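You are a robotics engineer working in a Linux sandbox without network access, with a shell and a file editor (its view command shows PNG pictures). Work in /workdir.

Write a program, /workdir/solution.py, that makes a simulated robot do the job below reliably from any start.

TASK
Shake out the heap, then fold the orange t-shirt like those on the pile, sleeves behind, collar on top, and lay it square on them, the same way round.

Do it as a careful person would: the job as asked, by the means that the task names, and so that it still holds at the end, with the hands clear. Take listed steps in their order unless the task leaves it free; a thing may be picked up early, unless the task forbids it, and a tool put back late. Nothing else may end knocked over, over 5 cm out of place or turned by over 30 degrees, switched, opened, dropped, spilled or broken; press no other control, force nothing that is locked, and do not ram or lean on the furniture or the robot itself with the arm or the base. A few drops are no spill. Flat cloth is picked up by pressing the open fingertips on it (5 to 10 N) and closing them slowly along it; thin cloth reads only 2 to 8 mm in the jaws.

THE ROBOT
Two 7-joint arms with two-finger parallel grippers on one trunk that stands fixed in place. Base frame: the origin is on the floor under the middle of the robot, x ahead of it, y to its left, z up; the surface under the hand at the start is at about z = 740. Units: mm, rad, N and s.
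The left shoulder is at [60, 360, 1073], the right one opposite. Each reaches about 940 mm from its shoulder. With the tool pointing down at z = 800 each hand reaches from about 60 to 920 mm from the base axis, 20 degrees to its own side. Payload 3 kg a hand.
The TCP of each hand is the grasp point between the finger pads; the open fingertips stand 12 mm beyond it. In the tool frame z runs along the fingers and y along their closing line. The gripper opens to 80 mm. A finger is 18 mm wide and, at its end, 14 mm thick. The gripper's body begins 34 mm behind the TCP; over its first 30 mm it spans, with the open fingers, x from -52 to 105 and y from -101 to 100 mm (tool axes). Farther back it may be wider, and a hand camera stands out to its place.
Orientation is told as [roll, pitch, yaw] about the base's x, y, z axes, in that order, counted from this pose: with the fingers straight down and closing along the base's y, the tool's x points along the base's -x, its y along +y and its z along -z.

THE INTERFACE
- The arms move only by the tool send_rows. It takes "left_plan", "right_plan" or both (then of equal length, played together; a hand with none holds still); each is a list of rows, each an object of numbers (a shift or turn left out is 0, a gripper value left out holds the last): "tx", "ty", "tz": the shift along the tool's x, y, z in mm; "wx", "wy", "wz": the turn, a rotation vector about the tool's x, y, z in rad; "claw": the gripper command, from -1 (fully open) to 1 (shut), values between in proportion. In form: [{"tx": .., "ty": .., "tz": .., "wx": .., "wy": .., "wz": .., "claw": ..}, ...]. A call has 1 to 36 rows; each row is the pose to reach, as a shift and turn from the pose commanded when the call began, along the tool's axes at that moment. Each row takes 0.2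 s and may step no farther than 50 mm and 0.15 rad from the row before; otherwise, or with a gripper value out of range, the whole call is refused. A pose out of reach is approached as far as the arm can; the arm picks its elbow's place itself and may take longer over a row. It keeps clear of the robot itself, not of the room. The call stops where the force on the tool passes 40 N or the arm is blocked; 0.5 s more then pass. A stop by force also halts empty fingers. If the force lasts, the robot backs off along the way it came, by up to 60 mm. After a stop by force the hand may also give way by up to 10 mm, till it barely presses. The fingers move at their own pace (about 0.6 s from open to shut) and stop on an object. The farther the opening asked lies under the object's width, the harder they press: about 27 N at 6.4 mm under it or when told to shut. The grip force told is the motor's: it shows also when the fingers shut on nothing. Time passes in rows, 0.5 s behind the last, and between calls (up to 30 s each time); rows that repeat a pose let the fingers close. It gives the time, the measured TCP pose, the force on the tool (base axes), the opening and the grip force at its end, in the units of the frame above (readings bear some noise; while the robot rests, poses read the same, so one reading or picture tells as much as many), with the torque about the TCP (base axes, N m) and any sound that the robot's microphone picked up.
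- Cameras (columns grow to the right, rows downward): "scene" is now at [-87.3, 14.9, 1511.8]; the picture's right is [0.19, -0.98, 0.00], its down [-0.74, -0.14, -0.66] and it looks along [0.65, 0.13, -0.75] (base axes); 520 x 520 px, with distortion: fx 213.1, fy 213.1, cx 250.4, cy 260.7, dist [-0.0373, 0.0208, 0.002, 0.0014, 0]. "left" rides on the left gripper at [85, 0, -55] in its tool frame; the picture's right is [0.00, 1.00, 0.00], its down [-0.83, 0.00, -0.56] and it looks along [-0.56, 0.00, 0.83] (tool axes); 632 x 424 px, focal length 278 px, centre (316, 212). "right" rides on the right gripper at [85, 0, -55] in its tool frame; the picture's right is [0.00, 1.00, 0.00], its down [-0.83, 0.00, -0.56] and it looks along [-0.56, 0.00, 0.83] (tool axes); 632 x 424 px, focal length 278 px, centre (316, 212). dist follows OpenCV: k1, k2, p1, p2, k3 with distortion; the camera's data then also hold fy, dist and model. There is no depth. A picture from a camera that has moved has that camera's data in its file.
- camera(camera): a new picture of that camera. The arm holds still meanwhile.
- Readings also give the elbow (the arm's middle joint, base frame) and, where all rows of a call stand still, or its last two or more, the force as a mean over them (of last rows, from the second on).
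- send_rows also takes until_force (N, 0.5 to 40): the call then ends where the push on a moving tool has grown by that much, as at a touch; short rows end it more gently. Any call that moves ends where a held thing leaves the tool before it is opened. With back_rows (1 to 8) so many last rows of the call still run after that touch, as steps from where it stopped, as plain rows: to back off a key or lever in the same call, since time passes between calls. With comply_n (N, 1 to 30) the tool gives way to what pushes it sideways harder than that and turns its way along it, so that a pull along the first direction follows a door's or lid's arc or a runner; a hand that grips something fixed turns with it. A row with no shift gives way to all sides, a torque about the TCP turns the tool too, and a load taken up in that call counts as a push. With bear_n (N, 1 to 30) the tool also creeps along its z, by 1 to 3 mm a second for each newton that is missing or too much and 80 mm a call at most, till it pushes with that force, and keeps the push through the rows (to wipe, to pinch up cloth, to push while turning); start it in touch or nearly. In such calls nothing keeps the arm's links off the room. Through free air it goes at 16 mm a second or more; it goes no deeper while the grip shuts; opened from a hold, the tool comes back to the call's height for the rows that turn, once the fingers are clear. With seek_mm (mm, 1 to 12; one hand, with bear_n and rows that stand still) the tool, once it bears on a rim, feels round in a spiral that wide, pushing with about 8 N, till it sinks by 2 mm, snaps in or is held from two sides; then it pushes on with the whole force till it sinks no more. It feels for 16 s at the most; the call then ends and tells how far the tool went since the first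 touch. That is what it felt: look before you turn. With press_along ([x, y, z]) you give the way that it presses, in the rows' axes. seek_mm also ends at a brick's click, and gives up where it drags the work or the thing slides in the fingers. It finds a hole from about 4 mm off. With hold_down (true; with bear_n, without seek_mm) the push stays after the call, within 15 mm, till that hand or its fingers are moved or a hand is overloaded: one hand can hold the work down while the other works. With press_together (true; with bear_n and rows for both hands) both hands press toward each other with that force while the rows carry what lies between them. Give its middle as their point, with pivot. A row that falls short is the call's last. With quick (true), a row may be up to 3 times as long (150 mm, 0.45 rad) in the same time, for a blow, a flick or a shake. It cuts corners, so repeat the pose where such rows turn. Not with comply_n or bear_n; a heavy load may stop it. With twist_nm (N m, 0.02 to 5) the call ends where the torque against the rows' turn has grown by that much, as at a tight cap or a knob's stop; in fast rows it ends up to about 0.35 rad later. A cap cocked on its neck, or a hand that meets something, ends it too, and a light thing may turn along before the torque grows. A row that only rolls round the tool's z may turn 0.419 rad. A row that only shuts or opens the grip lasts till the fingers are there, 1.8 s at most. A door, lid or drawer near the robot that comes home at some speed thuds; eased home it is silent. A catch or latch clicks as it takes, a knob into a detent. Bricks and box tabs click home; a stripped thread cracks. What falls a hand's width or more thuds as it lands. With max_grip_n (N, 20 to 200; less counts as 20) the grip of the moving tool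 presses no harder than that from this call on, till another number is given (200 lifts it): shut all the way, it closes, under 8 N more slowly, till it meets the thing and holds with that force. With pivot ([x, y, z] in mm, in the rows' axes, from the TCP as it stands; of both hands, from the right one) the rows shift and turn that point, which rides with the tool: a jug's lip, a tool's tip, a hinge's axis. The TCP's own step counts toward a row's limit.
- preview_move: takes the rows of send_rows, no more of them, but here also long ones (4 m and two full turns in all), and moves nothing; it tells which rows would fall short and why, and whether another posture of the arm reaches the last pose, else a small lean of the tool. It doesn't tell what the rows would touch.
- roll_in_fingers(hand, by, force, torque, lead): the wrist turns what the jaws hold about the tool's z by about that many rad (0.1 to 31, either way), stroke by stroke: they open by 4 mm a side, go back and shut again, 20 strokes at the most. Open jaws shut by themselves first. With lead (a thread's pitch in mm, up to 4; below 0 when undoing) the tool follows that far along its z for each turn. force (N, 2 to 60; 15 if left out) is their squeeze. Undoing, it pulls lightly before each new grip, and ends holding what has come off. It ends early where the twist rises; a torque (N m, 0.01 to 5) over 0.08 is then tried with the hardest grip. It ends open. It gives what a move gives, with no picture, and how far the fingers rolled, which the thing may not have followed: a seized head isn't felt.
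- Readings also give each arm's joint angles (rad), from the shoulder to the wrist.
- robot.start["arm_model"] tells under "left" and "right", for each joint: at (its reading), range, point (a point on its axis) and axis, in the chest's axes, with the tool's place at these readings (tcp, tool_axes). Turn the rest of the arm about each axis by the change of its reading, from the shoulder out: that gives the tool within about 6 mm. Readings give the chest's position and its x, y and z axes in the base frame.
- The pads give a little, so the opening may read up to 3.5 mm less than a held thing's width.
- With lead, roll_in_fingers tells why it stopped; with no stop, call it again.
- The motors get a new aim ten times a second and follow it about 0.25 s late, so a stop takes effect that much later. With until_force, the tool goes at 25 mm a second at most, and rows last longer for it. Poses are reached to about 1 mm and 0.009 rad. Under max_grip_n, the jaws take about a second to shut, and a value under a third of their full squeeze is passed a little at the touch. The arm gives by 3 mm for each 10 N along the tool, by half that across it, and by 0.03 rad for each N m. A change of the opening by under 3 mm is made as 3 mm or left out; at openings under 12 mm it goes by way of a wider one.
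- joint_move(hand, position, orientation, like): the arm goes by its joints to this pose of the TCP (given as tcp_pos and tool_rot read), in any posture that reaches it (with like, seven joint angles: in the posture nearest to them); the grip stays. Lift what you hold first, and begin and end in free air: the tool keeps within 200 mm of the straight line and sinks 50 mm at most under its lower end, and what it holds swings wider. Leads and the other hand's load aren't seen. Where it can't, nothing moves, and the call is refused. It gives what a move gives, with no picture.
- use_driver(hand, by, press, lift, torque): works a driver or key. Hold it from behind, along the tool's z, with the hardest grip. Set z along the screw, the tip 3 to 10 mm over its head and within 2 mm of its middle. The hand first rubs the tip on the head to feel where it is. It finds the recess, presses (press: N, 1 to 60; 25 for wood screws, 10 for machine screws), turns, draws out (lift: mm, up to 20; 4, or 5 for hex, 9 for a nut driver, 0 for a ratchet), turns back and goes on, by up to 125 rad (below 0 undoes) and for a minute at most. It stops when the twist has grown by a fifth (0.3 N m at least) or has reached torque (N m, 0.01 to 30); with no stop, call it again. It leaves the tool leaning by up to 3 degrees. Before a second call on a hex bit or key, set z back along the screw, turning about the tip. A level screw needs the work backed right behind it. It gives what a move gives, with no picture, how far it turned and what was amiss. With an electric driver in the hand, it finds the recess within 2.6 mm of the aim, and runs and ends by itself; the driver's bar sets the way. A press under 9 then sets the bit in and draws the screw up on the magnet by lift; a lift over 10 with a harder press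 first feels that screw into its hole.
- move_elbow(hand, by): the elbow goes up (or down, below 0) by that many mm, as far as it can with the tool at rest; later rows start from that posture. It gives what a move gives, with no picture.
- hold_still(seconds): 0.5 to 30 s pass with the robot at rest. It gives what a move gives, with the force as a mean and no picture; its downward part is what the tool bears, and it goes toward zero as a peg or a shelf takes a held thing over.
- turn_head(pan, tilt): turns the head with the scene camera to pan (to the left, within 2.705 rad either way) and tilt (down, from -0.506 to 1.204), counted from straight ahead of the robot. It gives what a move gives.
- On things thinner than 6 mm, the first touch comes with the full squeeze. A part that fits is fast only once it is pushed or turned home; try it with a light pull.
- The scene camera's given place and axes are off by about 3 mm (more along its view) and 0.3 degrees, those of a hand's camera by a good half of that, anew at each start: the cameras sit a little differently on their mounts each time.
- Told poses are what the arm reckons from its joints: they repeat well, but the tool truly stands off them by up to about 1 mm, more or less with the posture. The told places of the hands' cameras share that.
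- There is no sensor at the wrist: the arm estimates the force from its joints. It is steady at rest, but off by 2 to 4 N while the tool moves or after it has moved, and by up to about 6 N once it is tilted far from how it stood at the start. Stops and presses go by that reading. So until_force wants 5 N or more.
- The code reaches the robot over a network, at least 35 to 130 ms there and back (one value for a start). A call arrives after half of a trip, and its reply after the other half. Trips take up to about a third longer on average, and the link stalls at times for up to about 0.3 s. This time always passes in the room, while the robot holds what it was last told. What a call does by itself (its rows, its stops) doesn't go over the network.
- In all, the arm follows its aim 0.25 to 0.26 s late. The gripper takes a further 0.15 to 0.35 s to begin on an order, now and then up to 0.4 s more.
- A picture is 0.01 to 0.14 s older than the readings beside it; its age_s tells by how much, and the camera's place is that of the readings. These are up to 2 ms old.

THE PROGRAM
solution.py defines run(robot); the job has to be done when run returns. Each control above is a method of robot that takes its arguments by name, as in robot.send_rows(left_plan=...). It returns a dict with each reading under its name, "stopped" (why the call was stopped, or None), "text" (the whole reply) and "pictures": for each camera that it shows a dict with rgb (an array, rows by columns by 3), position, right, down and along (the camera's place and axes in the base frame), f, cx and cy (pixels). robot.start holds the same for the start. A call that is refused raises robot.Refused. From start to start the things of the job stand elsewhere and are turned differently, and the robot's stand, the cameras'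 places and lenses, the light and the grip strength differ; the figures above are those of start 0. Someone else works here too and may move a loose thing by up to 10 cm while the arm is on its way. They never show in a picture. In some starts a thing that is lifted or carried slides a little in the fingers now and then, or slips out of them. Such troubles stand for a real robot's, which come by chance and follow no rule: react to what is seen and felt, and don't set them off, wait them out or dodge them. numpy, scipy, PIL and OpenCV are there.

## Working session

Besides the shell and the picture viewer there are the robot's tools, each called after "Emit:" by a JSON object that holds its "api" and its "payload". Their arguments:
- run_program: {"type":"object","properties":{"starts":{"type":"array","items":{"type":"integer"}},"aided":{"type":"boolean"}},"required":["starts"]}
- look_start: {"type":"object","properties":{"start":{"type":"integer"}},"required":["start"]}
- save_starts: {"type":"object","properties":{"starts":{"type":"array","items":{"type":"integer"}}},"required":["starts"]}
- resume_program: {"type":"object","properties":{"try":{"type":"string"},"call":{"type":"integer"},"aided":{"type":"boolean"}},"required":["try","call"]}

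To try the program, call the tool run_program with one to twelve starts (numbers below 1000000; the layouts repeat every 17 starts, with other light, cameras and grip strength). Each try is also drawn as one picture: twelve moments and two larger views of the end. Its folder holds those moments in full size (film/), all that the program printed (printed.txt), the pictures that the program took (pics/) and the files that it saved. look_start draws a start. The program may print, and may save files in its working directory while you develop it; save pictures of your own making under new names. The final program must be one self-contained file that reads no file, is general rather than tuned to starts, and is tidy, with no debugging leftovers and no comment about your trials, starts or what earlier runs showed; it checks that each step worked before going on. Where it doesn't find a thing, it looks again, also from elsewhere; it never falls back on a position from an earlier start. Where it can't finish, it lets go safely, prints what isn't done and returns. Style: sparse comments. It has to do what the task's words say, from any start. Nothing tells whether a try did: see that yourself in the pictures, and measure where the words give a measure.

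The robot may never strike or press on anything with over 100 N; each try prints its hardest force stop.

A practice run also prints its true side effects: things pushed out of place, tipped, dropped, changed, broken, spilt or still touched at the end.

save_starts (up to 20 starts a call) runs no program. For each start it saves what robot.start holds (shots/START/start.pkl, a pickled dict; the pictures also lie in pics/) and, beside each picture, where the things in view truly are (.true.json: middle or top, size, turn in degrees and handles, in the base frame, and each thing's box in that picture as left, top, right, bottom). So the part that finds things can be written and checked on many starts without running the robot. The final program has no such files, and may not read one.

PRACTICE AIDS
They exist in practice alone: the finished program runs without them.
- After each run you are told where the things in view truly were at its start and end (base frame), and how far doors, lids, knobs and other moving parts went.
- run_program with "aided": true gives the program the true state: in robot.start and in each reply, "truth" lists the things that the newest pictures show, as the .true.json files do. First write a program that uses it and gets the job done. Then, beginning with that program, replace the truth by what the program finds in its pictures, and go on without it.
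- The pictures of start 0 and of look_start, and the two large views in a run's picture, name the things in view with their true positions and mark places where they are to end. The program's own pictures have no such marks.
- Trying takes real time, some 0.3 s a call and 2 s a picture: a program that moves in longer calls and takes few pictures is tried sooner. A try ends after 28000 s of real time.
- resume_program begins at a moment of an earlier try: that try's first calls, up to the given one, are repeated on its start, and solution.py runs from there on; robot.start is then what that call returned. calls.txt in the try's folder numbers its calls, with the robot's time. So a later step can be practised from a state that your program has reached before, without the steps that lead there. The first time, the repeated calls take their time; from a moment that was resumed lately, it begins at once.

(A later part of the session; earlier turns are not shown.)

```bash
cd /workdir; cat src/c_arms.py src/d_plan.py
```

```text
# ---------------------------------------------------------------- moving

DOWN = np.diag([-1.0, 1.0, -1.0])
SHOULDER = {"left": np.array([60.0, 360.0, 1073.0]), "right": np.array([60.0, -360.0, 1073.0])}
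SPAN, LEAST_SPAN = 718.0, 320.0
CAMERA = np.array([85.0, 0.0, -55.0])
CAMERA_TILT = 0.594
TOUCH = TABLE + 15


def pose(point, z, yaw=0.0, pitch=0.0, roll=0.0):
    """A pose is x, y, z, yaw, pitch, roll. Pitch leans the hand without tilting the fingers' closing line."""
    return np.array([point[0], point[1], z, yaw, pitch, roll])


def placed(old, point=None, z=None):
    return np.r_[old[:2] if point is None else point, old[2] if z is None else z, old[3:]]


def rotation(p):
    return Rotation.from_euler("xyz", p[[5, 4, 3]]).as_matrix() @ DOWN


def wrist(hand, p):
    """The wrist's place, counted from the shoulder."""
    return p[:3] - 207 * rotation(p)[:, 2] - SHOULDER[hand]


def spare_reach(hand, p):
    arm = wrist(hand, p)
    along = arm @ rotation(p)[:, 2]
    return SPAN - math.hypot(math.sqrt(arm @ arm - along ** 2) - 88, along)


def distance(hand, point):
    return np.linalg.norm(point[:2] - SHOULDER[hand][:2])


def leaned(hand, p):
    """The pose, leaned towards the shoulder as far as it takes to reach it."""
    home = unit(heading(SHOULDER[hand][:2] - p[:2]) - p[3])
    for lean in np.arange(0, 0.55, 0.02):
        tried = p + lean * np.array([0, 0, 0, 0, home[0], -home[1]])
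        if spare_reach(hand, tried) >= (0 if lean == 0 else 6):
            break
    return tried


def stretch(legs, step):
    """Poses from start to goal for each hand, equally many, and near enough to each other to be rows."""
    count = max(1, *(math.ceil(np.linalg.norm((b - a)[:3]) / step) for a, b in legs.values()))
    while True:
        tracks = {hand: [a] + [leaned(hand, p) for p in np.linspace(a, b, count + 1)[1:]] for hand, (a, b) in legs.items()}
        turn = max(np.linalg.norm(np.diff(track, axis=0)[:, 3:], axis=1).max() for track in tracks.values())
        if turn < 0.128 or count > 100:
            return {hand: track[1:] for hand, track in tracks.items()}
        count = max(count + 1, int(count * turn / 0.14))


REST = {"left": pose((480, 300), 1060), "right": pose((440, -340), 1080)}


class Arms:
    """Moves by ways: for each hand a list of poses, all lists of one length."""

    def __init__(self, robot):
        self.robot, self.now = robot, dict(robot.start)
        self.wall = math.inf

    def call(self, control, **arguments):
        try:
            reply = getattr(self.robot, control)(**arguments)
        except self.robot.Refused as refusal:
            raise Setback(f"{control} was refused: {refusal}") from None
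        self.now.update(reply)
        return reply

    def pose(self, hand):
        return np.r_[self.now[hand + "_tcp_pos"], self.now[hand + "_tool_rot"][::-1]]

    def width(self, hand):
        return self.now[hand + "_width"]

    def holds(self, hand):
        return 0.8 < self.width(hand) < 14

    def picture(self, hand):
        return self.call("camera", camera=hand)["pictures"][hand]

    def plans(self, tracks, openings=None):
        plans = {}
        for hand, track in tracks.items():
            here = self.pose(hand)
            axes = rotation(here)
            rows = plans[hand + "_plan"] = []
            for k, p in enumerate(track):
                values = np.r_[(p[:3] - here[:3]) @ axes, Rotation.from_matrix(axes.T @ rotation(p)).as_rotvec()]
                rows.append(dict(zip(("tx", "ty", "tz", "wx", "wy", "wz"), map(float, values))))
                if openings is not None:
                    rows[-1]["claw"] = float(1 - openings[k] / 40)
        return plans

    def tracks(self, ways, step):
        tracks = {hand: [self.pose(hand)] for hand in ways}
        for goals in zip(*ways.values()):
            legs = {hand: (tracks[hand][-1], leaned(hand, goal)) for hand, goal in zip(ways, goals)}
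            for hand, poses in stretch(legs, step).items():
                tracks[hand] += poses
        return {hand: track[1:] for hand, track in tracks.items()}

    def fits(self, ways):
        rows = self.plans({hand: [leaned(hand, p) for p in way] for hand, way in ways.items()})
        try:
            return "fall short" not in self.robot.preview_move(**rows)["text"]
        except self.robot.Refused:
            return False

    def play(self, tracks, openings=None, **options):
        return self.call("send_rows", **self.plans(tracks, openings), **options)["stopped"]

    def go(self, ways, opening=None, step=44.0, until_force=None):
        """Follow the ways; with until_force, return whether a touch ended them."""
        tracks = self.tracks(ways, step)
        options = {"until_force": until_force} if until_force else {}
        while any(tracks.values()):
            rows = 6 if self.mind_elbow(tracks.get("left", [])) else 36
            part = {hand: track[:rows] for hand, track in tracks.items()}
            tracks = {hand: track[rows:] for hand, track in tracks.items()}
            stopped = self.play(part, None if opening is None else [opening] * rows, **options)
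            if stopped and until_force:
                return True
            if stopped:
                raise Setback(stopped)
            if any(np.linalg.norm(self.pose(hand)[:3] - track[-1][:3]) > 20 for hand, track in part.items()):
                raise Setback("a hand fell short of its goal")
        return False

    def bear(self, hands, force, opening, rows=3):
        self.play({hand: [self.pose(hand)] * rows for hand in hands}, [opening] * rows, bear_n=force)

    def set_opening(self, hands, opening):
        self.play({hand: [self.pose(hand)] for hand in hands}, [opening])

    def mind_elbow(self, track):
        """Raise the left elbow if it has swung out and the track could take it to the wall; return whether so."""
        here, elbow = self.pose("left"), np.array(self.now["left_elbow"])
        swing = Frame(SHOULDER["left"][:2], heading(wrist("left", here))).local(elbow[:2])[1]
        bends = any(distance("left", p) < distance("left", here) - 100 for p in track)
        swung = swing > 35 and (bends or elbow[1] > self.wall - 160)
        if swung:
            self.call("move_elbow", hand="left", by=200)
        return swung

    def straighten(self, hand):
        """Undo the sideways creep of the elbow; the hand has to be in free air."""
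        joints, here = self.now[hand + "_joint angles"], self.pose(hand)
        if abs(joints[2]) > 0.15:
            turn = -SIDE[hand] * heading(here[:2] - SHOULDER[hand][:2])
            like = [turn, joints[1], 0.0, joints[3], 0.0, joints[5], turn + SIDE[hand] * here[3]]
            self.call("joint_move", hand=hand, position=here[:3].tolist(), orientation=here[:2:-1].tolist(),
                      like=[float(angle) for angle in like])

# ---------------------------------------------------------------- planning

# The underside of a hand in its tool frame: fingertips, palm, the box behind it and the camera's stalk.
UNDERSIDE = np.array([(x, s * y, z) for s in (1, -1) for x, y, z in (
    (9, 32, 12), (-9, 32, 12), (0, 0, 12), (20, 100, -34), (-20, 100, -34), (31, 65, -34), (-31, 65, -34),
    (31, 30, -34), (-52, 22, -40), (72, 25, -43), (107, 25, -43))], float)

# For folding the left (1) and the right (-1) side: how the hand on the sleeve leans to pass under the other arm.
SLEEVE_PITCH = {1: -0.15, -1: -0.3}
# Where along the shirt a sleeve may be pinched, counted from the hem, and at what cost.
SLEEVE_STATIONS = {-325: 0.0, -345: 0.2, -305: 0.2, -288: 0.8}


def underside(p):
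    return p[:3] + UNDERSIDE @ rotation(p).T


def apart(poses):
    """Whether there is room between the hands."""
    if len(poses) < 2:
        return True
    line = unit(heading(poses["left"] - poses["right"]))
    return (underside(poses["left"])[:, :2] @ line).min() > (underside(poses["right"])[:, :2] @ line).max() + 12


def lattice(us, vs):
    return np.stack(np.meshgrid(us, vs), -1).reshape(-1, 2).astype(float)


class Grip(NamedTuple):
    """Where a hand comes down, and how it shifts while it closes so as not to drag the cloth."""
    pose: np.ndarray
    shift: np.ndarray
    cost: float

    @property
    def closed(self):
        return self.pose + self.shift


class Room:
    """What is known of the table: its free surface, its near edge and the pile."""

    def __init__(self, hands):
        middle = np.mean(hands, 0)[:2]
        self.probe = np.all(np.abs(GRID - middle) < (130, 280), -1)
        self.free = np.zeros(GRID.shape[:2], bool)
        self.edge = self.wall = self.pile = self.from_things = self.from_pile = None

    def note(self, view):
        surface = view.table(self.probe | self.free)
        for cloth in blobs(view.filled, 8000):
            surface |= cloth | (hull_mask(GRID[cloth]) & (self.free | view.pale()))
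        seen = morph(view.seen, cv2.MORPH_ERODE, 8)
        self.free[seen] = morph(surface, cv2.MORPH_CLOSE, 10)[seen]
        if self.pile:
            self.set_pile(self.pile)

    def find_edges(self):
        top = blobs(self.free, 50000)
        if not top:
            raise Setback("no table in sight")
        lanes = top[0][:, self.probe.any(0)]
        self.edge = float(CORNER[0] + CELL * np.median(lanes.argmax(0)[lanes.any(0)]))
        self.wall = float(np.percentile(GRID[top[0]][:, 1], 99.5))

    def set_pile(self, pile):
        self.pile = pile
        self.from_pile = distance_from(hull_mask(pile.corners(4)))
        things = ~self.free & (GRID[..., 0] > self.edge + 12) & (self.from_pile > 25)
        self.from_things = distance_from(morph(things, cv2.MORPH_OPEN, 6))

    def space(self, points):
        return np.minimum(sample(self.from_things, points), sample(self.from_pile, points))

    def clearance(self, p, shifts=np.zeros(2)):
        """The room round a hand at the pose, or at the pose shifted to many places."""
        points, heights = underside(p)[:, :2] + shifts[..., None, :], underside(p)[:, 2]
        pile = np.maximum(sample(self.from_pile, points), 3 * (heights - self.pile.top))
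        table = 3 * (heights[UNDERSIDE[:, 2] < 0].min() - TABLE)
        return np.minimum(np.minimum(sample(self.from_things, points), pile).min(-1), table)

    def grips(self, hand, point, yaw, pitch=0.0, outward=(0.0, 0.0), opening=0.0, z=TOUCH, twist=1.6, roll=0.0):
        """The ways to pinch at a point that are in reach and clear of everything, nearest to the wish first."""
        if point[0] < self.edge + 15 or distance(hand, point) < LEAST_SPAN:
            return []
        found = []
        turns = np.linspace(-twist, twist, 2 * math.ceil(twist / 0.27) + 1)
        for turn, lean in itertools.product(turns, (0, -0.15, -0.3, -0.42, 0.15, 0.3, 0.42)):
            p = pose(point, z, yaw + turn, lean, roll)
            spare, clearance = spare_reach(hand, p), self.clearance(p)
            if -3.0 < SIDE[hand] * p[3] < 1.9 and spare >= 0 and clearance >= 9:
                closing = np.r_[rotation(p)[:, 1], 0, 0, 0]
                cost = (1.6 * abs(turn) / twist + 2.5 * abs(lean - pitch)
                        + 0.06 * max(0, 20 - clearance) + 0.02 * max(0, 25 - spare))
                found.append(Grip(p, -(opening / 2 - 1) * (closing[:2] @ outward) * closing, cost))
        return sorted(found, key=lambda grip: grip.cost)

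    def layout(self):
        """Where to lay the shirt, hem far and collar near, with room for the hands; the frame is at the hem."""
        cloth = np.vstack([lattice(range(-420, 11, 43), range(-160, 161, 40)),
                           lattice((-360, -325, -290), (-230, -195, 195, 230))])
        near = max(self.edge, 310)
        hems = lattice(np.arange(near + LENGTH - 90, near + LENGTH + 140, 5), np.arange(-200, 330, 5))
        best = []
        for angle in (0.0, 0.1, -0.1):
            axes = Frame(np.zeros(2), angle)

            def room(u, v, pitch):
                on_table = (hems + axes.at(u, v))[:, 0] > self.edge + 30
                return np.where(on_table, self.clearance(pose(axes.at(u, v), TOUCH, angle, pitch), hems), -40)

            gaps = [self.space(hems[:, None] + axes.at(*cloth.T)).min(1)]
            for side, pitch in SLEEVE_PITCH.items():
                gaps.append(room(-27, side * 155, -0.15))
                gaps.append(np.max([room(u, side * 185, pitch) - 20 * cost for u, cost in SLEEVE_STATIONS.items()], 0))
            reach = np.max([np.linalg.norm(hems + axes.at(u, SIDE[hand] * v) - SHOULDER[hand][:2], axis=1)
                            for hand in HANDS for u, v in ((-18, 65), (-325, -200))], 0)
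            overhang = np.maximum(0, near + 20 - (hems[:, 0] - LENGTH) + 150 * abs(angle))
            score = (np.minimum(np.min(gaps, 0), 26) - 20 * np.maximum(0, 6 - gaps[0]) - 0.15 * overhang
                     - 0.1 * np.maximum(0, reach - 750) - 0.4 * np.maximum(0, reach - 805) - 3 * np.maximum(0, reach - 830)
                     - 50 * abs(angle) - 0.02 * np.abs(hems[:, 1]))
            best.append((score.max(), Frame(hems[score.argmax()], angle)))
        return max(best, key=lambda option: option[0])[1]

    def landing(self):
        """A frame for the middle of the folded shirt: in both hands' reach, and as nearly abreast of the pile as can be."""
        pile = self.pile
        offsets = lattice(range(-200, 201, 10), range(-560, -319, 10))
        places, axes = pile.frame.at(*offsets.T), Frame(np.zeros(2), np.clip(pile.frame.angle, -0.3, 0.15))
        taken = places[:, None] + axes.at(*np.vstack([lattice((-115, -40, 40, 115), (-95, 0, 95)),
                                                      [(-30, 185), (40, 185), (-92, 170), (-92, -170)]]).T)
        gap = np.minimum(self.space(taken).min(1), taken[:, :-2, 0].min(1) - max(self.edge, 310))
        reach = np.max([np.linalg.norm(places + axes.at(102, SIDE[hand] * 63) - SHOULDER[hand][:2], axis=1)
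                        for hand in HANDS], 0)
        cramp = 415 - np.linalg.norm(places + axes.at(-92, 63) - SHOULDER["left"][:2], axis=1)
        cost = (np.abs(offsets[:, 0]) * np.exp((offsets[:, 1] + 320) / 250) - 0.12 * offsets[:, 1]
                + 3 * np.maximum(0, [25 - gap, reach - 850, cramp]).sum(0) + 0.2 * np.maximum(0, reach - 800))
        return Frame(places[cost.argmin()], axes.angle)
```

```bash
cd /workdir; sed -n 1,340p src/e_job.py
```

```text
# ---------------------------------------------------------------- the job

SURVEY = ((470, 320), (760, 320), (760, 50), (470, 50))
HEM_INSET = 22.0
PATIENCE = 1300.0  # seconds after which the job is not begun anew


def other(hand):
    return HANDS[1 - HANDS.index(hand)]


def by_hand(steps):
    return {hand: [step[hand] for step in steps] for hand in steps[0]}


def shared(points):
    """Two points, given to the hands so that neither has to reach far."""
    return min((dict(zip(HANDS, pair)) for pair in (points, points[::-1])),
               key=lambda share: sum(distance(hand, point) ** 4 for hand, point in share.items()))


def under_other_arm(hand, poses):
    if other(hand) not in poses:
        return False
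    offset = poses[hand] - poses[other(hand)]
    return offset[0] < -120 and SIDE[hand] * offset[1] < 150


def approach(poses, hover):
    """A hand that has to pass under the other arm comes in low, from its own side."""
    ways = {}
    for hand, goal in poses.items():
        via = placed(goal, z=hover + 120)
        if under_other_arm(hand, poses):
            via = placed(goal, (goal[0], poses[other(hand)][1] + SIDE[hand] * 230), hover + 50)
        ways[hand] = [via, placed(goal, z=hover)]
    return ways


def arc(start, target, z, points):
    """The way of a pinched edge up and over to the target."""
    travel = target - start[:2]
    return [placed(start, start[:2] + travel * (s / 2 + (1 - math.cos(math.pi * s)) / 4),
                   start[2] + s * (z - start[2]) + (0.37 * np.linalg.norm(travel) + 24) * math.sin(math.pi * s))
            for s in np.linspace(0, 1, points + 1)[1:]]


def vantage(point, height):
    """A pose of the left hand that shows the point in the part of the picture that the fingers leave free."""
    for pitch in np.arange(0.35, -0.3, -0.05):
        p = pose(point, TABLE + height, 0.0, pitch)
        p[0] -= height * math.tan(CAMERA_TILT - pitch - 0.2)
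        p[:3] -= rotation(p) @ CAMERA
        if spare_reach("left", p) > 8:
            break
    return p


class Job:
    def __init__(self, robot):
        self.arms = Arms(robot)
        self.room = Room([self.arms.pose(hand) for hand in HANDS])
        self.spot = np.mean(SURVEY, 0)
        self.view = self.scene = None
        self.last_held, self.failed = [], []
        self.to_do = "finding the shirt and the pile"

    def do(self):
        self.survey()
        for attempt in range(8):
            if self.arms.now["clock"] > PATIENCE:
                break
            try:
                self.to_do = "shaking out, folding and stacking the shirt"
                frame = self.shake_out()
                self.to_do = "folding and stacking the shirt"
                frame = self.fold_sides(frame)
                frame = self.fold_in_half(frame)
                self.to_do = "laying the shirt square on the pile"
                self.stack(frame, 1.5 * attempt)
                self.to_do = None
                return
            except Setback as why:
                print("setback:", why)
                with contextlib.suppress(Setback):
                    self.let_go()

    # -------- looking

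    def look(self, point, height, z):
        y = np.clip(point[1], -40, self.arms.wall - 160)
        self.arms.go({"left": [vantage((point[0], y), height)], "right": [REST["right"]]}, opening=80)
        return View(self.arms.picture("left"), z)

    def survey(self):
        views = [self.look(point, 480, TABLE + 4) for point in SURVEY]
        for view in views:
            self.room.note(view)
        self.room.find_edges()
        self.arms.wall = self.room.wall
        self.find_pile(views)

    def find_pile(self, views):
        """The pile is a print on a folded shirt that lies well above the table."""
        guess = TABLE + 35
        views = [View(view.picture, guess) for view in views]
        known = self.room.pile
        sightings = [(view, motif.origin) for view in views for motif in view.motifs()
                     if known is None or np.linalg.norm(motif.origin - known.frame.origin) < 190]
        for _, point in sightings:
            close = self.look(point, 400, guess)
            motif = nearest(close.motifs(), point, 50)
            if motif is None:
                continue
            first = max((s for s in sightings if np.linalg.norm(s[1] - point) < 50),
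                        key=lambda s: np.linalg.norm(s[0].eye - close.eye))
            if np.linalg.norm(first[0].eye[:2] - close.eye[:2]) < 120:
                aside = self.look(point - (0, 180), 400, guess)
                first = aside, (nearest(aside.motifs(), point, 50) or motif).origin
            height = height_by_parallax(first, (close, motif.origin))
            if TABLE + 20 < height < TABLE + 160 and self.measure_pile(close, motif.origin, height + 6):
                return
        if known is None:
            raise Setback("no pile of folded shirts in sight")

    def measure_pile(self, view, near, top):
        motif = nearest(View(view.picture, top - 6).motifs(), near, 30)
        pile = motif and folded_shirt(view.picture, motif, top)
        if pile:
            self.room.set_pile(pile)
        return pile

    def pile_has_moved(self, view):
        pile = self.room.pile
        footprint = hull_mask(view.cast(pile.corners(-12), pile.top - 16)) & view.seen
        return footprint.sum() > 2000 and (~view.pale() & ~view.filled)[footprint].mean() > 0.04

    def outline(self, view):
        found = blobs(morph(view.filled & ~self.room.pile.silhouette(view, 5), cv2.MORPH_OPEN, 6), 7000)
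        return Shape(found[0], view) if found else None

    def shirt(self, z=TABLE + 4):
        """The outline, at that height, of the shirt on the table; it is looked at anew once it has been touched."""
        if self.view is None:
            self.view = next(filter(None, map(self.view_of_shirt, (self.spot, *SURVEY))), None)
            self.scene = self.arms.picture("scene")
        shape = self.view and self.outline(View(self.view.picture, z))
        if shape is None:
            raise Lost("the shirt is not on the table")
        return shape

    def view_of_shirt(self, spot):
        found = None
        for height in (520, 540, 580):
            view = self.look(spot, height, TABLE + 4)
            if self.pile_has_moved(view):
                self.survey()
                view = self.look(spot, height, TABLE + 4)
            self.room.note(view)
            shape = self.outline(view)
            if shape is None:
                break
            found, self.spot = view, (shape.points.min(0) + shape.points.max(0)) / 2
            whole = not (morph(shape.mask, cv2.MORPH_DILATE, 10) & ~view.seen).any()
            if whole and np.linalg.norm(self.spot - spot) < 70:
                break
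            spot = self.spot
        return found

    # -------- pinching and letting go

    def choose(self, options, hover, then=lambda grips: {}):
        """The best grips, one for each hand, that the arms can take and carry on with, with room between them."""
        def cost(pair):
            return sum(grip.cost + sum(np.all(np.abs(grip.pose - old) < (25, 25, 25, 0.3, 0.1, 0.1)) for old in self.failed)
                       for grip in pair)

        pairs = sorted(itertools.product(*(found[:40] for found in options.values())), key=cost)
        for pair in pairs[:16] + pairs[16:400:7]:
            grips = dict(zip(options, pair))
            poses, later = {hand: grip.pose for hand, grip in grips.items()}, then(grips)
            ways = {hand: [placed(p, z=p[2] + 15 * under_other_arm(hand, poses))
                           for p in way + [poses[hand]] + later.get(hand, [])]
                    for hand, way in approach(poses, hover).items()}
            if apart(poses) and self.arms.fits(ways):
                return grips
        raise OutOfReach("the shirt cannot be reached where it lies")

    def rest(self):
        self.arms.go({hand: [REST[hand]] for hand in HANDS}, opening=80)
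        for hand in HANDS:
            self.arms.straighten(hand)

    def pinch(self, grips, hover, opening, force=7.0, rows=6):
        arms = self.arms
        self.view = None
        self.last_held = [grip.pose[:2] for grip in grips.values()]
        earlier, self.failed = self.failed, self.failed + [grip.pose for grip in grips.values()]
        arms.go(approach({hand: grip.pose for hand, grip in grips.items()}, hover), opening)
        if newly_covered(self.scene, arms.picture("scene")) > 60:
            raise Setback("something has been moved")
        arms.go({hand: [placed(grip.pose, z=grip.pose[2] + 35)] for hand, grip in grips.items()}, step=25)
        arms.go({hand: [placed(grip.pose, z=grip.pose[2] + 5)] for hand, grip in grips.items()}, until_force=force + 2)
        arms.bear(grips, force, opening)
        shares = np.arange(1, rows + 1) / rows
        arms.play({hand: [arms.pose(hand) + s * grip.shift for s in shares] for hand, grip in grips.items()},
                  opening * (1 - shares), bear_n=force, max_grip_n=60)
        arms.bear(grips, force, 0)
        self.failed = earlier + [grip.pose for hand, grip in grips.items() if not arms.holds(hand)]
        self.check_hold(grips)

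    def check_hold(self, hands):
        for hand in hands:
            if not self.arms.holds(hand):
                raise Setback(f"no cloth in the {hand} hand")

    def carry(self, ways, **options):
        self.arms.go(ways, opening=0, **options)
        self.check_hold(ways)

    def succeeds(self, step):
        """Do the step; if it fails, let go."""
        try:
            step()
        except Setback as why:
            print("trying again:", why)
            self.let_go()
            return False
        return True

    def release(self, hands, opening, sweeps=None):
        arms = self.arms
        self.last_held, self.failed = [arms.pose(hand)[:2] for hand in hands], []
        arms.set_opening(hands, opening)
        ends = {hand: arms.pose(hand) + np.r_[sweeps[hand] if sweeps else (0, 0), 3, 0, 0, 0] for hand in hands}
        arms.go({hand: [end, placed(end, z=max(end[2] + 60, TABLE + 110))] for hand, end in ends.items()})
        self.withdraw()

    def withdraw(self):
        """Back to rest; a hand under the other arm leaves first, and sideways."""
        now = {hand: self.arms.pose(hand) for hand in HANDS}
        ways = approach(now, 0)
        self.arms.go({hand: [placed(now[hand], ways[hand][0][:2], max(now[hand][2], TABLE + 200))]
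                      for hand in HANDS}, opening=80)
        self.rest()

    def let_go(self):
        """Put down whatever is held, and clear the hands away."""
        arms = self.arms
        self.view = None
        holding = [hand for hand in HANDS if arms.holds(hand) and arms.pose(hand)[2] > TABLE + 220]
        if holding:
            arms.set_opening([other(holding[0])], 45)
            with contextlib.suppress(Setback):
                return self.trail(holding[0])
        arms.set_opening(HANDS, 45)
        for hand, height in zip(sorted(HANDS, key=lambda hand: -arms.pose(hand)[0]), (230, 110)):
            with contextlib.suppress(Setback):
                arms.go({hand: [placed(arms.pose(hand), z=max(arms.pose(hand)[2], TABLE + height))]})
        self.withdraw()

    # -------- shaking out

    def airing_places(self):
        """Frames on the free table: to hold the shirt up over, and for the far end of a loose lay."""
        hem = self.room.layout()
        near = max(self.room.edge, 310)
        return (Frame(hem.at(x - hem.origin[0]), hem.angle)
                for x in (np.clip(near + 130, 450, 600), min(hem.origin[0] - 30, near + 350)))

    def shake_out(self):
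        done = None
        for _ in range(12):
            after_hem, done = done == self.spread_by_hem, None
            try:
                shape = self.shirt()
                hems = [hem for hem in shape.hems() if hem.origin[0] > self.room.edge + 30]
                spread = after_hem and hems and abs(hems[0].angle) < 0.6
                if spread and not shape.printed and self.lies_ready(shape, shape.aligned(hems[0], 230)):
                    return shape.aligned(hems[0], 230)
                fresh = [frame for frame in hems if not self.held_before(shape.corners(frame, HEM_INSET)).all()]
                steps = [(self.spread_by_tips,), (self.fetch,)]
                if spread and shape.printed:
                    steps.insert(0, (self.turn_over, hems[0]))
                elif after_hem:
                    steps.insert(0, (self.spread_by_shoulders,))
                elif fresh:
                    steps.insert(0, (self.spread_by_hem, fresh[0]))
                for step, *arguments in steps:
                    with contextlib.suppress(OutOfReach):
                        step(shape, *arguments)
                        done = step
                        break
            except Lost:
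                self.fetch_from_pile()
            except Setback as why:
                print("trying again:", why)
                self.let_go()
        raise Setback("the shirt would not lie flat")

    def held_before(self, points):
        return np.array([any(np.linalg.norm(point - old) < 80 for old in self.last_held) for point in points])

    def on_table(self, frame, stations, margin):
        nearest_x = np.minimum(frame.at(stations, 200)[:, 0], frame.at(stations, -200)[:, 0])
        return stations[nearest_x > self.room.edge + margin]

    def lies_ready(self, shape, frame):
        """The body has its full width and length, both sleeves are out, and there is room for the hands."""
        body = shape.sides(frame, np.linspace(-30, -220, 8))
        sleeves = shape.sides(frame, self.on_table(frame, np.linspace(-280, -340, 4), 10))
        collar = shape.ends(frame)[0]
        return (all(np.all(np.abs(body[s] - BODY / 2) < 12) for s in (1, -1))
                and np.all(np.abs(shape.edge(frame, np.linspace(-130, 130, 7))) < 18)
                and all(len(sleeves[s]) and np.median(sleeves[s]) > BODY / 2 + 12 for s in (1, -1))
                and (collar < 22 - LENGTH or frame.at(collar)[0] < self.room.edge + 12)
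                and all(all(self.side_grips(shape, frame, s).values()) for s in (1, -1))
                and all(self.hem_grips(frame, (-18, -18), (66, -66)).values()))

    def take_up(self, points, opening, hover):
        """Pinch two points, one for each hand, and hang the shirt from them high over the table."""
        line = wrap(heading(points["left"] - points["right"]) - QUARTER)
        start, span = (points["left"] + points["right"]) / 2, min(np.linalg.norm(points["left"] - points["right"]), 480)
        air, _ = self.airing_places()

        def holding(grips, frame, u, z, gap):
            twist = {hand: np.clip(grips[hand].pose[3] - line + SIDE[hand] * QUARTER, -0.3, 0.3) for hand in HANDS}
            return {hand: pose(frame.at(u, SIDE[hand] * gap / 2), TABLE + z,
                               frame.angle - SIDE[hand] * QUARTER + twist[hand]) for hand in HANDS}

        def lifting(grips):
            frames = [(Frame(start + s * (air.origin - start), line + t * (air.angle - line)), z)
                      for s, t, z in ((0.3, 0.5, 190), (0.7, 1, 320), (1, 1, 515))]
            return by_hand([{hand: placed(grips[hand].pose, z=TABLE + 70) for hand in HANDS}]
                           + [holding(grips, frame, 0, z, span) for frame, z in frames])

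        options = {hand: self.room.grips(hand, points[hand], line - SIDE[hand] * QUARTER) for hand in HANDS}
        chosen = self.choose(options, hover, lifting)
```

```bash
cd /workdir; sed -n 340,660p src/e_job.py; cat src/z_dbg.py dev/one.py dev/cap.py
```

```text
        chosen = self.choose(options, hover, lifting)
        self.pinch(chosen, hover, opening)
        self.carry(lifting(chosen))
        return functools.partial(holding, chosen), air, span

    def shake(self, both, air, gap, wanted):
        """Draw the hands apart, no farther than the cloth allows, and shake; return their gap."""
        arms = self.arms
        if wanted > gap + 6:
            taut = arms.go(by_hand([both(air, 0, 515, wanted)]), step=3, until_force=5)
            gap = np.linalg.norm((arms.pose("left") - arms.pose("right"))[:2]) - (16 if taut else 0)
            self.check_hold(HANDS)
        swings = [both(air, 40 * s, 515 + 50 * s, gap) for s in (0, 1, -1, 1, -1, 0, 0)]
        arms.play({hand: [leaned(hand, p) for p in way] for hand, way in by_hand(swings).items()}, quick=True)
        self.check_hold(HANDS)
        return gap

    def spread_by_tips(self, shape):
        pairs = [np.array(pair) for pair in itertools.combinations(shape.tips, 2) if math.dist(*pair) > 190]
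        for pair in sorted(pairs, key=self.promise, reverse=True)[:12]:
            with contextlib.suppress(OutOfReach):
                return self.spread_loosely(shared(self.behind(shape, pair)))
        raise OutOfReach("no two tips of the shirt are in reach")

    def spread_by_shoulders(self, shape):
        near = shape.tips[shape.tips[:, 0] < shape.centre[0]]
        tips = [max(near, key=lambda tip: SIDE[hand] * tip[1] - 0.45 * tip[0]) for hand in HANDS]
        self.spread_loosely(shared(self.behind(shape, tips)))

    def behind(self, shape, tips):
        """Points to pinch: a little inside the tips, and clear of the table's edge."""
        return [np.maximum(shape.inset(tip, 25), (self.room.edge + 22, -np.inf)) for tip in tips]

    def promise(self, tips):
        """True corners of the shirt lie far apart, and they hung low when it was last held up."""
        hung = 0.0
        if len(self.last_held) == 2:
            first, second = self.last_held
            hung = np.abs(Frame(first, heading(second - first)).local(tips)[:, 1]).sum()
        misses = sum(math.dist(tip, old[:2]) < 80 for tip in tips for old in self.failed)
        return math.dist(*tips) + 0.45 * hung - 170 * self.held_before(tips).all() - 60 * misses

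    def turn_over(self, shape, hem):
        """Lay the shirt sideways; when it is next taken by the hem, it comes down on its other face."""
        for side in (1, -1) if hem.origin[1] < 60 else (-1, 1):
            own = HANDS[side < 0]
            sleeve = hem.at(-320, side * (shape.sides(hem, [-320])[side][0] - 25))
            with contextlib.suppress(OutOfReach):
                return self.spread_loosely({own: shape.corners(hem, 25)[int(side < 0)], other(own): sleeve})
        raise OutOfReach("neither side of the shirt is in reach")

    def spread_loosely(self, points):
        """Hang the cloth from two points and lay it out, its free end away from the robot."""
        both, air, gap = self.take_up(points, 45, TABLE + 150)
        gap = self.shake(both, air, gap, 410)
        _, frame = self.airing_places()
        narrow = min(gap, 380)
        self.arms.go(by_hand([both(frame, 70, 360, gap), both(frame, 70, 290, gap),
                              both(frame, -190, 90, (gap + narrow) / 2), both(frame, -280, 55, narrow)]))
        self.spot = frame.at(-150)
        self.release(HANDS, 40)

    def spread_by_hem(self, shape, hem):
        """Hang the shirt from the corners of its hem and draw it out flat, collar near and hem far."""
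        frame = self.room.layout()
        both, air, gap = self.take_up(shared(shape.corners(hem, HEM_INSET)), 35, TABLE + 130)
        gap = self.shake(both, air, gap + 3, BODY - 2 * HEM_INSET)
        self.carry(by_hand([both(frame, -480, 470, gap)]))
        self.arms.go(by_hand([both(frame, -450, 390, gap), both(frame, -94, 60, gap), both(frame, -22, 25, gap)]))
        self.spot = frame.at(-205)
        self.release(HANDS, 40)

    def fetch(self, shape):
        """With one hand, draw the shirt out onto the free table."""
        self.rest()
        tips = sorted(shape.tips, key=lambda tip: -np.linalg.norm(tip - shape.centre))
        for point in self.behind(shape, tips) + [shape.centre]:
            for hand in sorted(HANDS, key=lambda hand: distance(hand, point)):
                with contextlib.suppress(OutOfReach):
                    return self.drag_out(hand, point, TOUCH)
        raise Setback("the shirt is out of reach")

    def fetch_from_pile(self):
        self.rest()
        pile = self.room.pile
        self.drag_out("left", pile.frame.at(-40), pile.top + 25)

    def drag_out(self, hand, point, z):
        grips = self.choose({hand: self.room.grips(hand, point, -SIDE[hand] * QUARTER, z=z)}, z + 150)
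        self.pinch(grips, z + 150, 45)
        self.carry({hand: [placed(self.arms.pose(hand), z=z + 250)]})
        self.trail(hand)

    def trail(self, hand):
        """Lay what hangs from one hand across the free table, the held end on that hand's side."""
        air, _ = self.airing_places()
        aside = min(air.origin[1] - SIDE[hand] * 400, self.arms.wall - 130)
        self.arms.go({other(hand): [placed(REST[other(hand)], (400, aside))]})
        self.arms.go({hand: [pose(air.at(20, SIDE[hand] * v), TABLE + z, -SIDE[hand] * 1.2)
                             for v, z in ((0, 540), (-140, 540), (-140, 440), (100, 150), (170, 55))]})
        self.spot = air.at(20)
        self.release([hand], 40)
        self.last_held = []

    # -------- folding

    def side_grips(self, shape, frame, side):
        """The hem's corner goes to the hand of that side, and the sleeve to the other one."""
        def grips(hand, u, v, pitch, twist):
            point = frame.at(u, side * v)
            on_table = np.isfinite(v) and point[0] > self.room.edge + 24
            return self.room.grips(hand, point, frame.angle, pitch, side * frame.axes[1], 32, twist=twist) if on_table else []

        own = HANDS[side < 0]
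        on_sleeve = []
        for (u, cost), tip in zip(SLEEVE_STATIONS.items(), shape.sides(frame, list(SLEEVE_STATIONS))[side]):
            for shift, more in ((10, 0.0), (20, 0.1), (0, 0.25), (-12, 0.6)):
                v = np.minimum(tip - 10, tip / 2 + 70 + shift)
                on_sleeve += [grip._replace(cost=grip.cost + cost + more)
                              for grip in grips(other(own), u, v, SLEEVE_PITCH[side], 0.54)]
        cheapest = {}
        for grip in sorted(on_sleeve, key=lambda grip: grip.cost):
            cheapest.setdefault(tuple(grip.pose[3:]), grip)
        return {own: grips(own, -27, shape.sides(frame, [-27])[side][0] - 8, -0.15, 0.8), other(own): list(cheapest.values())}

    def hem_grips(self, frame, depths, lanes):
        return {hand: self.room.grips(hand, point, frame.angle - SIDE[hand] * QUARTER, -0.3, frame.axes[0], 32, twist=0.4)
                for hand, point in zip(HANDS, frame.at(np.array(depths), np.array(lanes)))}

    def fold(self, options, crease, z, points):
        """Carry the pinched edge over the crease, whose u axis points at that edge; a failure is only told."""
        def askew(grip):
            return abs(math.cos(grip.pose[3] - crease.angle))

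        def target(grip):
            u, v = crease.local(grip.closed[:2])
            return crease.at(16 * askew(grip) - u, v)

        def ways(grips):
            return {hand: arc(grip.closed, target(grip), z[hand], points) for hand, grip in grips.items()}

        def carry_over():
            self.pinch(grips, TABLE + 110, 32)
            for part in (slice(2), slice(2, None)):
                self.carry({hand: way[part] for hand, way in ways(grips).items()})

        grips = self.choose(options, TABLE + 110, ways)
        if not self.succeeds(carry_over):
            return False
        self.release(grips, 28, {hand: -30 * (1 - askew(grip)) * crease.axes[0] for hand, grip in grips.items()})
        return True

    def fold_sides(self, frame):
        """Fold each side in, with the opposite edge as the guide; the hem's end, which ends underneath, a little farther."""
        half = self.room.pile.width / 2 - 4
        hanging = np.clip(self.room.edge - frame.at(-LENGTH)[0], 0, 70)
        for side, depth, sleeve_z, taper in ((1, 220, TABLE + 31, 0.025), (-1, 360, TABLE + 44, 0.04)):
            own = HANDS[side < 0]
            guide = self.shirt().sides(frame, np.linspace(-25, -depth, 12))[-side]
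            for attempt in range(4):
                shape = self.shirt()
                frame = shape.aligned(frame, depth, -side, guide)
                excess = shape.sides(frame, self.on_table(frame, np.linspace(-35, -365, 18), 10))[side] - half
                if excess.max() < 17 and excess.min() > -27:
                    break
                options = self.side_grips(shape, frame, side)
                options = {hand: options[hand] for hand, out in ((own, excess[0]), (other(own), excess[-6:].max()))
                           if out > 30}
                if attempt == 3 or not options or not excess.min() > -27:
                    raise Setback("a side did not fold straight")
                crease = Frame(frame.at(-325, side * (half + 9 - 0.06 * hanging)), frame.angle + side * (QUARTER - taper))
                self.fold(options, crease, {own: TABLE + 26, other(own): sleeve_z}, 10)
        return frame

    def fold_in_half(self, frame):
        """Bring the hem up behind the collar; the frame returned is at the new fold."""
        for attempt in range(3):
            shape = self.shirt(TABLE + 20)
            frame = shape.aligned(frame, 310)
            collar = shape.ends(frame)[0]
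            if collar > -320:
                break
            length = LENGTH if frame.at(collar)[0] < self.room.edge + 16 else 3 - collar
            lanes = np.fmax(64, [reach[0] - 24 for reach in shape.sides(frame, [-30]).values()]) * (1, -1)
            options = self.hem_grips(frame, np.fmin(shape.edge(frame, lanes), 0) - 18 - 7 * attempt, lanes)
            crease = Frame(frame.at(self.room.pile.length + 2 - length), frame.angle)
            if self.fold(options, crease, dict.fromkeys(HANDS, TABLE + 38), 16):
                self.spot = crease.at(-self.room.pile.length / 2)
                return crease
        raise Setback("the shirt did not fold in half")

    # -------- stacking

    def stack(self, frame, slack):
        """Turn the folded shirt face up beside the pile, draw it onto the pile and smooth it."""
        frame = self.turn_face_up(frame)
        for attempt in range(3):
            self.check_pile()
            shirt = self.folded(frame, attempt)
            motif, area = self.print_on(self.view.picture, shirt.frame.origin, TABLE + 26)
            if abs(shirt.frame.local(motif.origin)[1]) > 18 or abs(wrap(motif.angle - shirt.frame.angle, math.pi)) > 0.2:
                raise Setback("the front is not in the middle of the folded shirt")
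            if self.succeeds(functools.partial(self.draw, shirt, attempt)):
                break
        else:
            raise Setback("the folded shirt could not be drawn onto the pile")
        self.press()
        offset, overhang = self.on_pile(shirt, motif, area)
        if offset > 19 + slack or overhang > 16 + slack:
            raise Setback("the shirt does not lie square on the pile")

    def check_pile(self):
        pile = self.room.pile
        if not self.measure_pile(self.look(pile.frame.origin, 400, pile.top), pile.frame.at(pile.motif), pile.top):
            self.survey()

    def folded(self, frame, pinches):
        """The folded shirt on the table, given roughly the frame at its fold; failed pinches leave dents in it."""
        pile = self.room.pile
        shape = self.shirt(TABLE + 14)
        frame = shape.aligned(frame, 150)
        length = -shape.ends(frame)[0]
        if frame.at(-length)[0] < self.room.edge + 12:
            length = pile.length
        reach = np.array([*shape.sides(frame, self.on_table(frame, np.linspace(-20, -170, 8), 10)).values()])
        if not (np.all(np.abs(reach - pile.width / 2 + 2) < 20 + 8 * pinches) and abs(length - pile.length) < 22):
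            raise Setback("the folded shirt is not of the pile's size")
        middle = Frame(frame.at(-length / 2), wrap(frame.angle + math.pi))
        return Pile(middle, 2 * float(np.median(reach)), length, TABLE, 0.0)

    def print_on(self, picture, near, z):
        view = View(picture, z)
        motif = nearest(view.motifs(), near, 90)
        if motif is None:
            raise Setback("the front of the folded shirt does not show")
        return motif, (view.pale() & view.filled & (np.linalg.norm(GRID - motif.origin, axis=-1) < 85)).sum()

    def turn_face_up(self, frame):
        """Hang the folded shirt from both ends of its fold and lay it down the other way; return the frame at the fold."""
        def both(place, u, z):
            return {hand: pose(place.at(u, SIDE[hand] * 63), TABLE + z, place.angle - SIDE[hand] * QUARTER, -0.15)
                    for hand in HANDS}

        for attempt in range(3):
            shirt = self.folded(frame, attempt)
            frame = Frame(shirt.frame.at(-shirt.length / 2), wrap(shirt.frame.angle + math.pi))
            grips = self.choose({hand: self.room.grips(hand, p[:2], p[3], p[4], frame.axes[0], 40, TOUCH + 4, 0.25)
                                 for hand, p in both(frame, -18 - 5 * attempt, 0).items()}, TABLE + 110)
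            if self.succeeds(lambda: (self.pinch(grips, TABLE + 110, 40, 10), self.carry(by_hand([both(frame, -48, 70)])))):
                break
        else:
            raise Setback("the folded shirt could not be picked up")
        landing = self.room.landing()
        self.carry(by_hand([both(frame, -95, 160), both(frame, -125, 262)]))
        self.carry(by_hand([both(landing, 102, 262)]))
        self.carry(by_hand([both(landing, u, z) for u, z in ((95, 208), (35, 153), (-45, 78), (-92, 26))]), step=30)
        self.spot = landing.origin
        self.release(HANDS, 36)
        return Frame(landing.origin, landing.angle + math.pi)

    def draw(self, shirt, attempt):
        """Scoop up all layers of the left edge and draw the shirt by it onto the pile.

        It trails and never hangs free, which would open it. The hand ends leaned back, clear of the wall.
        """
        arms, target, top = self.arms, self.room.pile.frame, self.room.pile.top
        opening, outward = 42 + 6 * attempt, shirt.frame.axes[1]
        point = shirt.frame.at(0.0, shirt.width / 2 + 10 - opening / 2)
        options = self.room.grips("left", point, shirt.frame.angle, 0.0, outward, opening, TOUCH + 6, 0.25, -0.33)
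        grip = self.choose({"left": options}, TABLE + 110)["left"]
        self.pinch({"left": grip}, TABLE + 110, opening, 13, 10)
        self.carry({"left": [placed(grip.closed, grip.closed[:2] + 10 * outward, TABLE + 80)]})
        if arms.width("left") < 5.6 - 0.8 * attempt:
            self.carry({"left": [placed(grip.pose, z=TOUCH + 16)]}, step=20)
            raise Setback("not all layers are in the fingers")
        behind, aside = target.local(point)
        steer = -0.45 * behind * math.exp((150 + aside) / 300)
        end = pose(target.at(0.0, shirt.width / 2 - 50), top + 70, target.angle, roll=0.5)
        end[1] -= max(0.0, underside(end)[:, 1].max() - self.room.wall - 8)
        self.carry({"left": [pose(target.at(steer, -160), top + 84, target.angle, roll=-0.1),
                             pose(target.at(0.0, -30), top + 84, target.angle), end]}, step=20)
        arms.set_opening(["left"], 45)
        arms.go({"left": [placed(end, z=top + 150), pose(target.at(0.0, -30), top + 170, target.angle)]})
        self.spot, self.failed = target.origin, []

    def press(self):
        """Flatten the shirt on the pile with the open fingertips."""
        arms, pile = self.arms, self.room.pile
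        yaw = min(pile.frame.angle + QUARTER, 1.75)
        for u, v in ((-48, -58), (-48, 0), (-48, 58), (35, 58), (35, 0), (35, -58)):
            here, there = arms.pose("left"), pose(pile.frame.at(u, v), pile.top + 70, yaw)
            arms.go({"left": [placed(here, z=max(here[2], there[2])), there, placed(there, z=pile.top + 34)]}, opening=80)
            arms.bear(["left"], 15, 80, 7)
        arms.go({"left": [placed(arms.pose("left"), z=pile.top + 180)]})

    def on_pile(self, shirt, motif, area):
        """How far the shirt is off the pile's middle, told by its print, and how far any cloth stands out."""
        pile = self.room.pile
        view = self.look(pile.frame.origin, 400, pile.top + 10)
        self.scene = self.arms.picture("scene")
        seen, seen_area = self.print_on(view.picture, pile.frame.origin, pile.top + 24)
        blob = next((blob for blob in blobs(morph(view.filled, cv2.MORPH_OPEN, 4), 15000) if sample(blob, seen.origin)), None)
        if blob is None or seen_area < 0.7 * area or abs(wrap(seen.angle - pile.frame.angle, math.pi)) > 0.22:
            raise Setback("the shirt is crumpled")
        offset = np.abs(pile.frame.local(seen.origin) - shirt.frame.local(motif.origin)).max()
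        return offset, (np.abs(pile.frame.local(GRID[blob])) - (pile.length / 2, pile.width / 2)).max()


def run(robot):
    job = Job(robot)
    try:
        job.do()
    except Setback as why:
        print("giving up:", why)
    try:
        job.let_go() if job.to_do else job.rest()
    except Setback as why:
        print("the hands could not be cleared:", why)
    print(f"not done: {job.to_do}" if job.to_do else "done")


# ==== DEV ====
import time, pickle
T0 = time.time()
def _r(v): return [round(float(x)) for x in v]
def _truth(a, name='orange t-shirt'):
    tr = a.now.get('truth')
    if isinstance(tr, dict): tr = tr.get('things')
    return [t for t in tr or [] if t['name'] == name]
LOG = open('log.txt', 'w')
def log(*a):
    print(*a, file=LOG, flush=True)
_print = print
def print(*a, **k):
    _print(*a, **k); k.get('file') or log('PRINT', *a)
N = [0]
_call = Arms.call
LIMIT = [420]
class Enough(BaseException): pass
_run = run
def run(robot):
    try: main(robot)
    except Enough: print('dev: time is up')
main = _run
def call(self, control, **kw):
    if self.now['clock'] - self.robot.start['clock'] > LIMIT[0]: raise Enough
    r = _call(self, control, **kw); N[0] += 1; n = self.now
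    if control == 'camera':
        t = _truth(self)
        log(N[0], 'camera', kw['camera'], *(('own', [_r(c) for c in t[0]['own_corners']], 'neck', _r(t[0]['neck']), 'open', t[0]['lies_open'], 'top', t[0]['top_z']) if t else ()))
    else:
        log(N[0], control, {k: v for k, v in kw.items() if 'plan' not in k and k not in ('like','position','orientation')} or '', f"t={n['clock']} real={time.time()-T0:.0f}",
            *(f"{h[0]}:{_r(n[h+'_tcp_pos'])} y{n[h+'_tool_rot'][2]:.2f} p{n[h+'_tool_rot'][1]:.2f} w{n[h+'_width']} g{n[h+'_grip_force']:.0f} Fz{n[h+'_ft_force'][2]:.0f} Ey{n[h+'_elbow'][1]:.0f} q{n[h+'_joint angles'][2]:.1f}" for h in HANDS),
            r['stopped'] or '', *[t for t in r['text'].split('\n') if 'short' in t or 'heard' in t or 'ound' in t[:20]])
    return r
Arms.call = call
_fits = Arms.fits
def fits(self, ways):
    rows = self.plans({hand: [leaned(hand, p) for p in way] for hand, way in ways.items()})
    t = self.robot.preview_move(**rows)['text']
    log('   preview', {h[0]: np.round(w[2][3:5], 2).tolist() for h, w in ways.items()}, t[:200].replace('\n', ' | '))
    return 'fall short' not in t
Arms.fits = fits
def _wrap(owner, name, show=None):
    f = getattr(owner, name)
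    def g(*a, **k):
        if show is None: log('>>', name)
        r = f(*a, **k)
        if show: log('==', name, show(r, *a, **k))
        return r
    setattr(owner, name, g)
for _n in 'survey shake_out spread_by_tips spread_by_shoulders spread_by_hem turn_over fetch fetch_from_pile turn_face_up draw press fold_sides fold_in_half stack let_go trail'.split(): _wrap(Job, _n)
_fr = lambda f: (_r(f.origin), round(f.angle, 3))
_wrap(Room, 'layout', lambda r, s: (_fr(r), 'edge', s.edge, 'wall', s.wall))
_wrap(Job, 'measure_pile', lambda r, *a: r and (_fr(r.frame), _r(r[1:])))
_wrap(Job, 'lies_ready', lambda r, *a: r)
_wrap(Shape, 'hems', lambda r, *a: (len(r), [_fr(h) for h in r[:3]]))
_wrap(Shape, 'aligned', lambda r, s, *a, **k: (_fr(r), 'ends', _r(s.ends(r)), {q: np.nan_to_num(v).round().astype(int).tolist() for q, v in s.sides(r, np.linspace(-25, -405, 20)).items()}))
_wrap(Job, 'choose', lambda r, s, *a: {h: (_r(g.pose[:2]), np.round(g.pose[3:5], 2).tolist(), round(float(s.room.clearance(g.pose)))) for h, g in r.items()})
_nc = newly_covered
def newly_covered(a, b):
    r = _nc(a, b); log('== newly_covered', r); return r

_nearest = nearest
def nearest(frames, point, limit):
    r = _nearest(frames, point, limit); log('== motif', r and (_r(r.origin - point), round(r.angle, 3)), len(frames)); return r
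_wrap(Room, 'landing', lambda r, s: (_fr(r), _r(s.pile.frame.local(r.origin))))
_wrap(Job, 'folded', lambda r, *a: (_fr(r.frame), _r(r[1:3])))
_wrap(Job, 'print_on', lambda r, *a: (_fr(r[0]), int(r[1])))
_wrap(Job, 'on_pile', lambda r, s, *a: ('offset, overhang', _r(r), 'pile', [_r(t['centre']) for t in _truth(s.arms, 'folded orange t-shirt')],
      'true', [[_r(s.room.pile.frame.local(np.array(c[:2]))) + [round(c[2])] for c in t['own_corners'] + [t['neck'], t['centre']]] + [t['top_z']] for t in _truth(s.arms)]))

LIMIT[0] = 400
def main(robot):
    job = Job(robot)
    try:
        job.survey()
        while True:
            try:
                frame = job.fold_in_half(job.fold_sides(job.shake_out()))
                break
            except Setback as why:
                print("starting over:", why); job.let_go()
        LIMIT[0] += 60
        job.stack(frame, 0); print('done')
    except Setback as why:
        print('setback', why)

LIMIT[0] = 640
```

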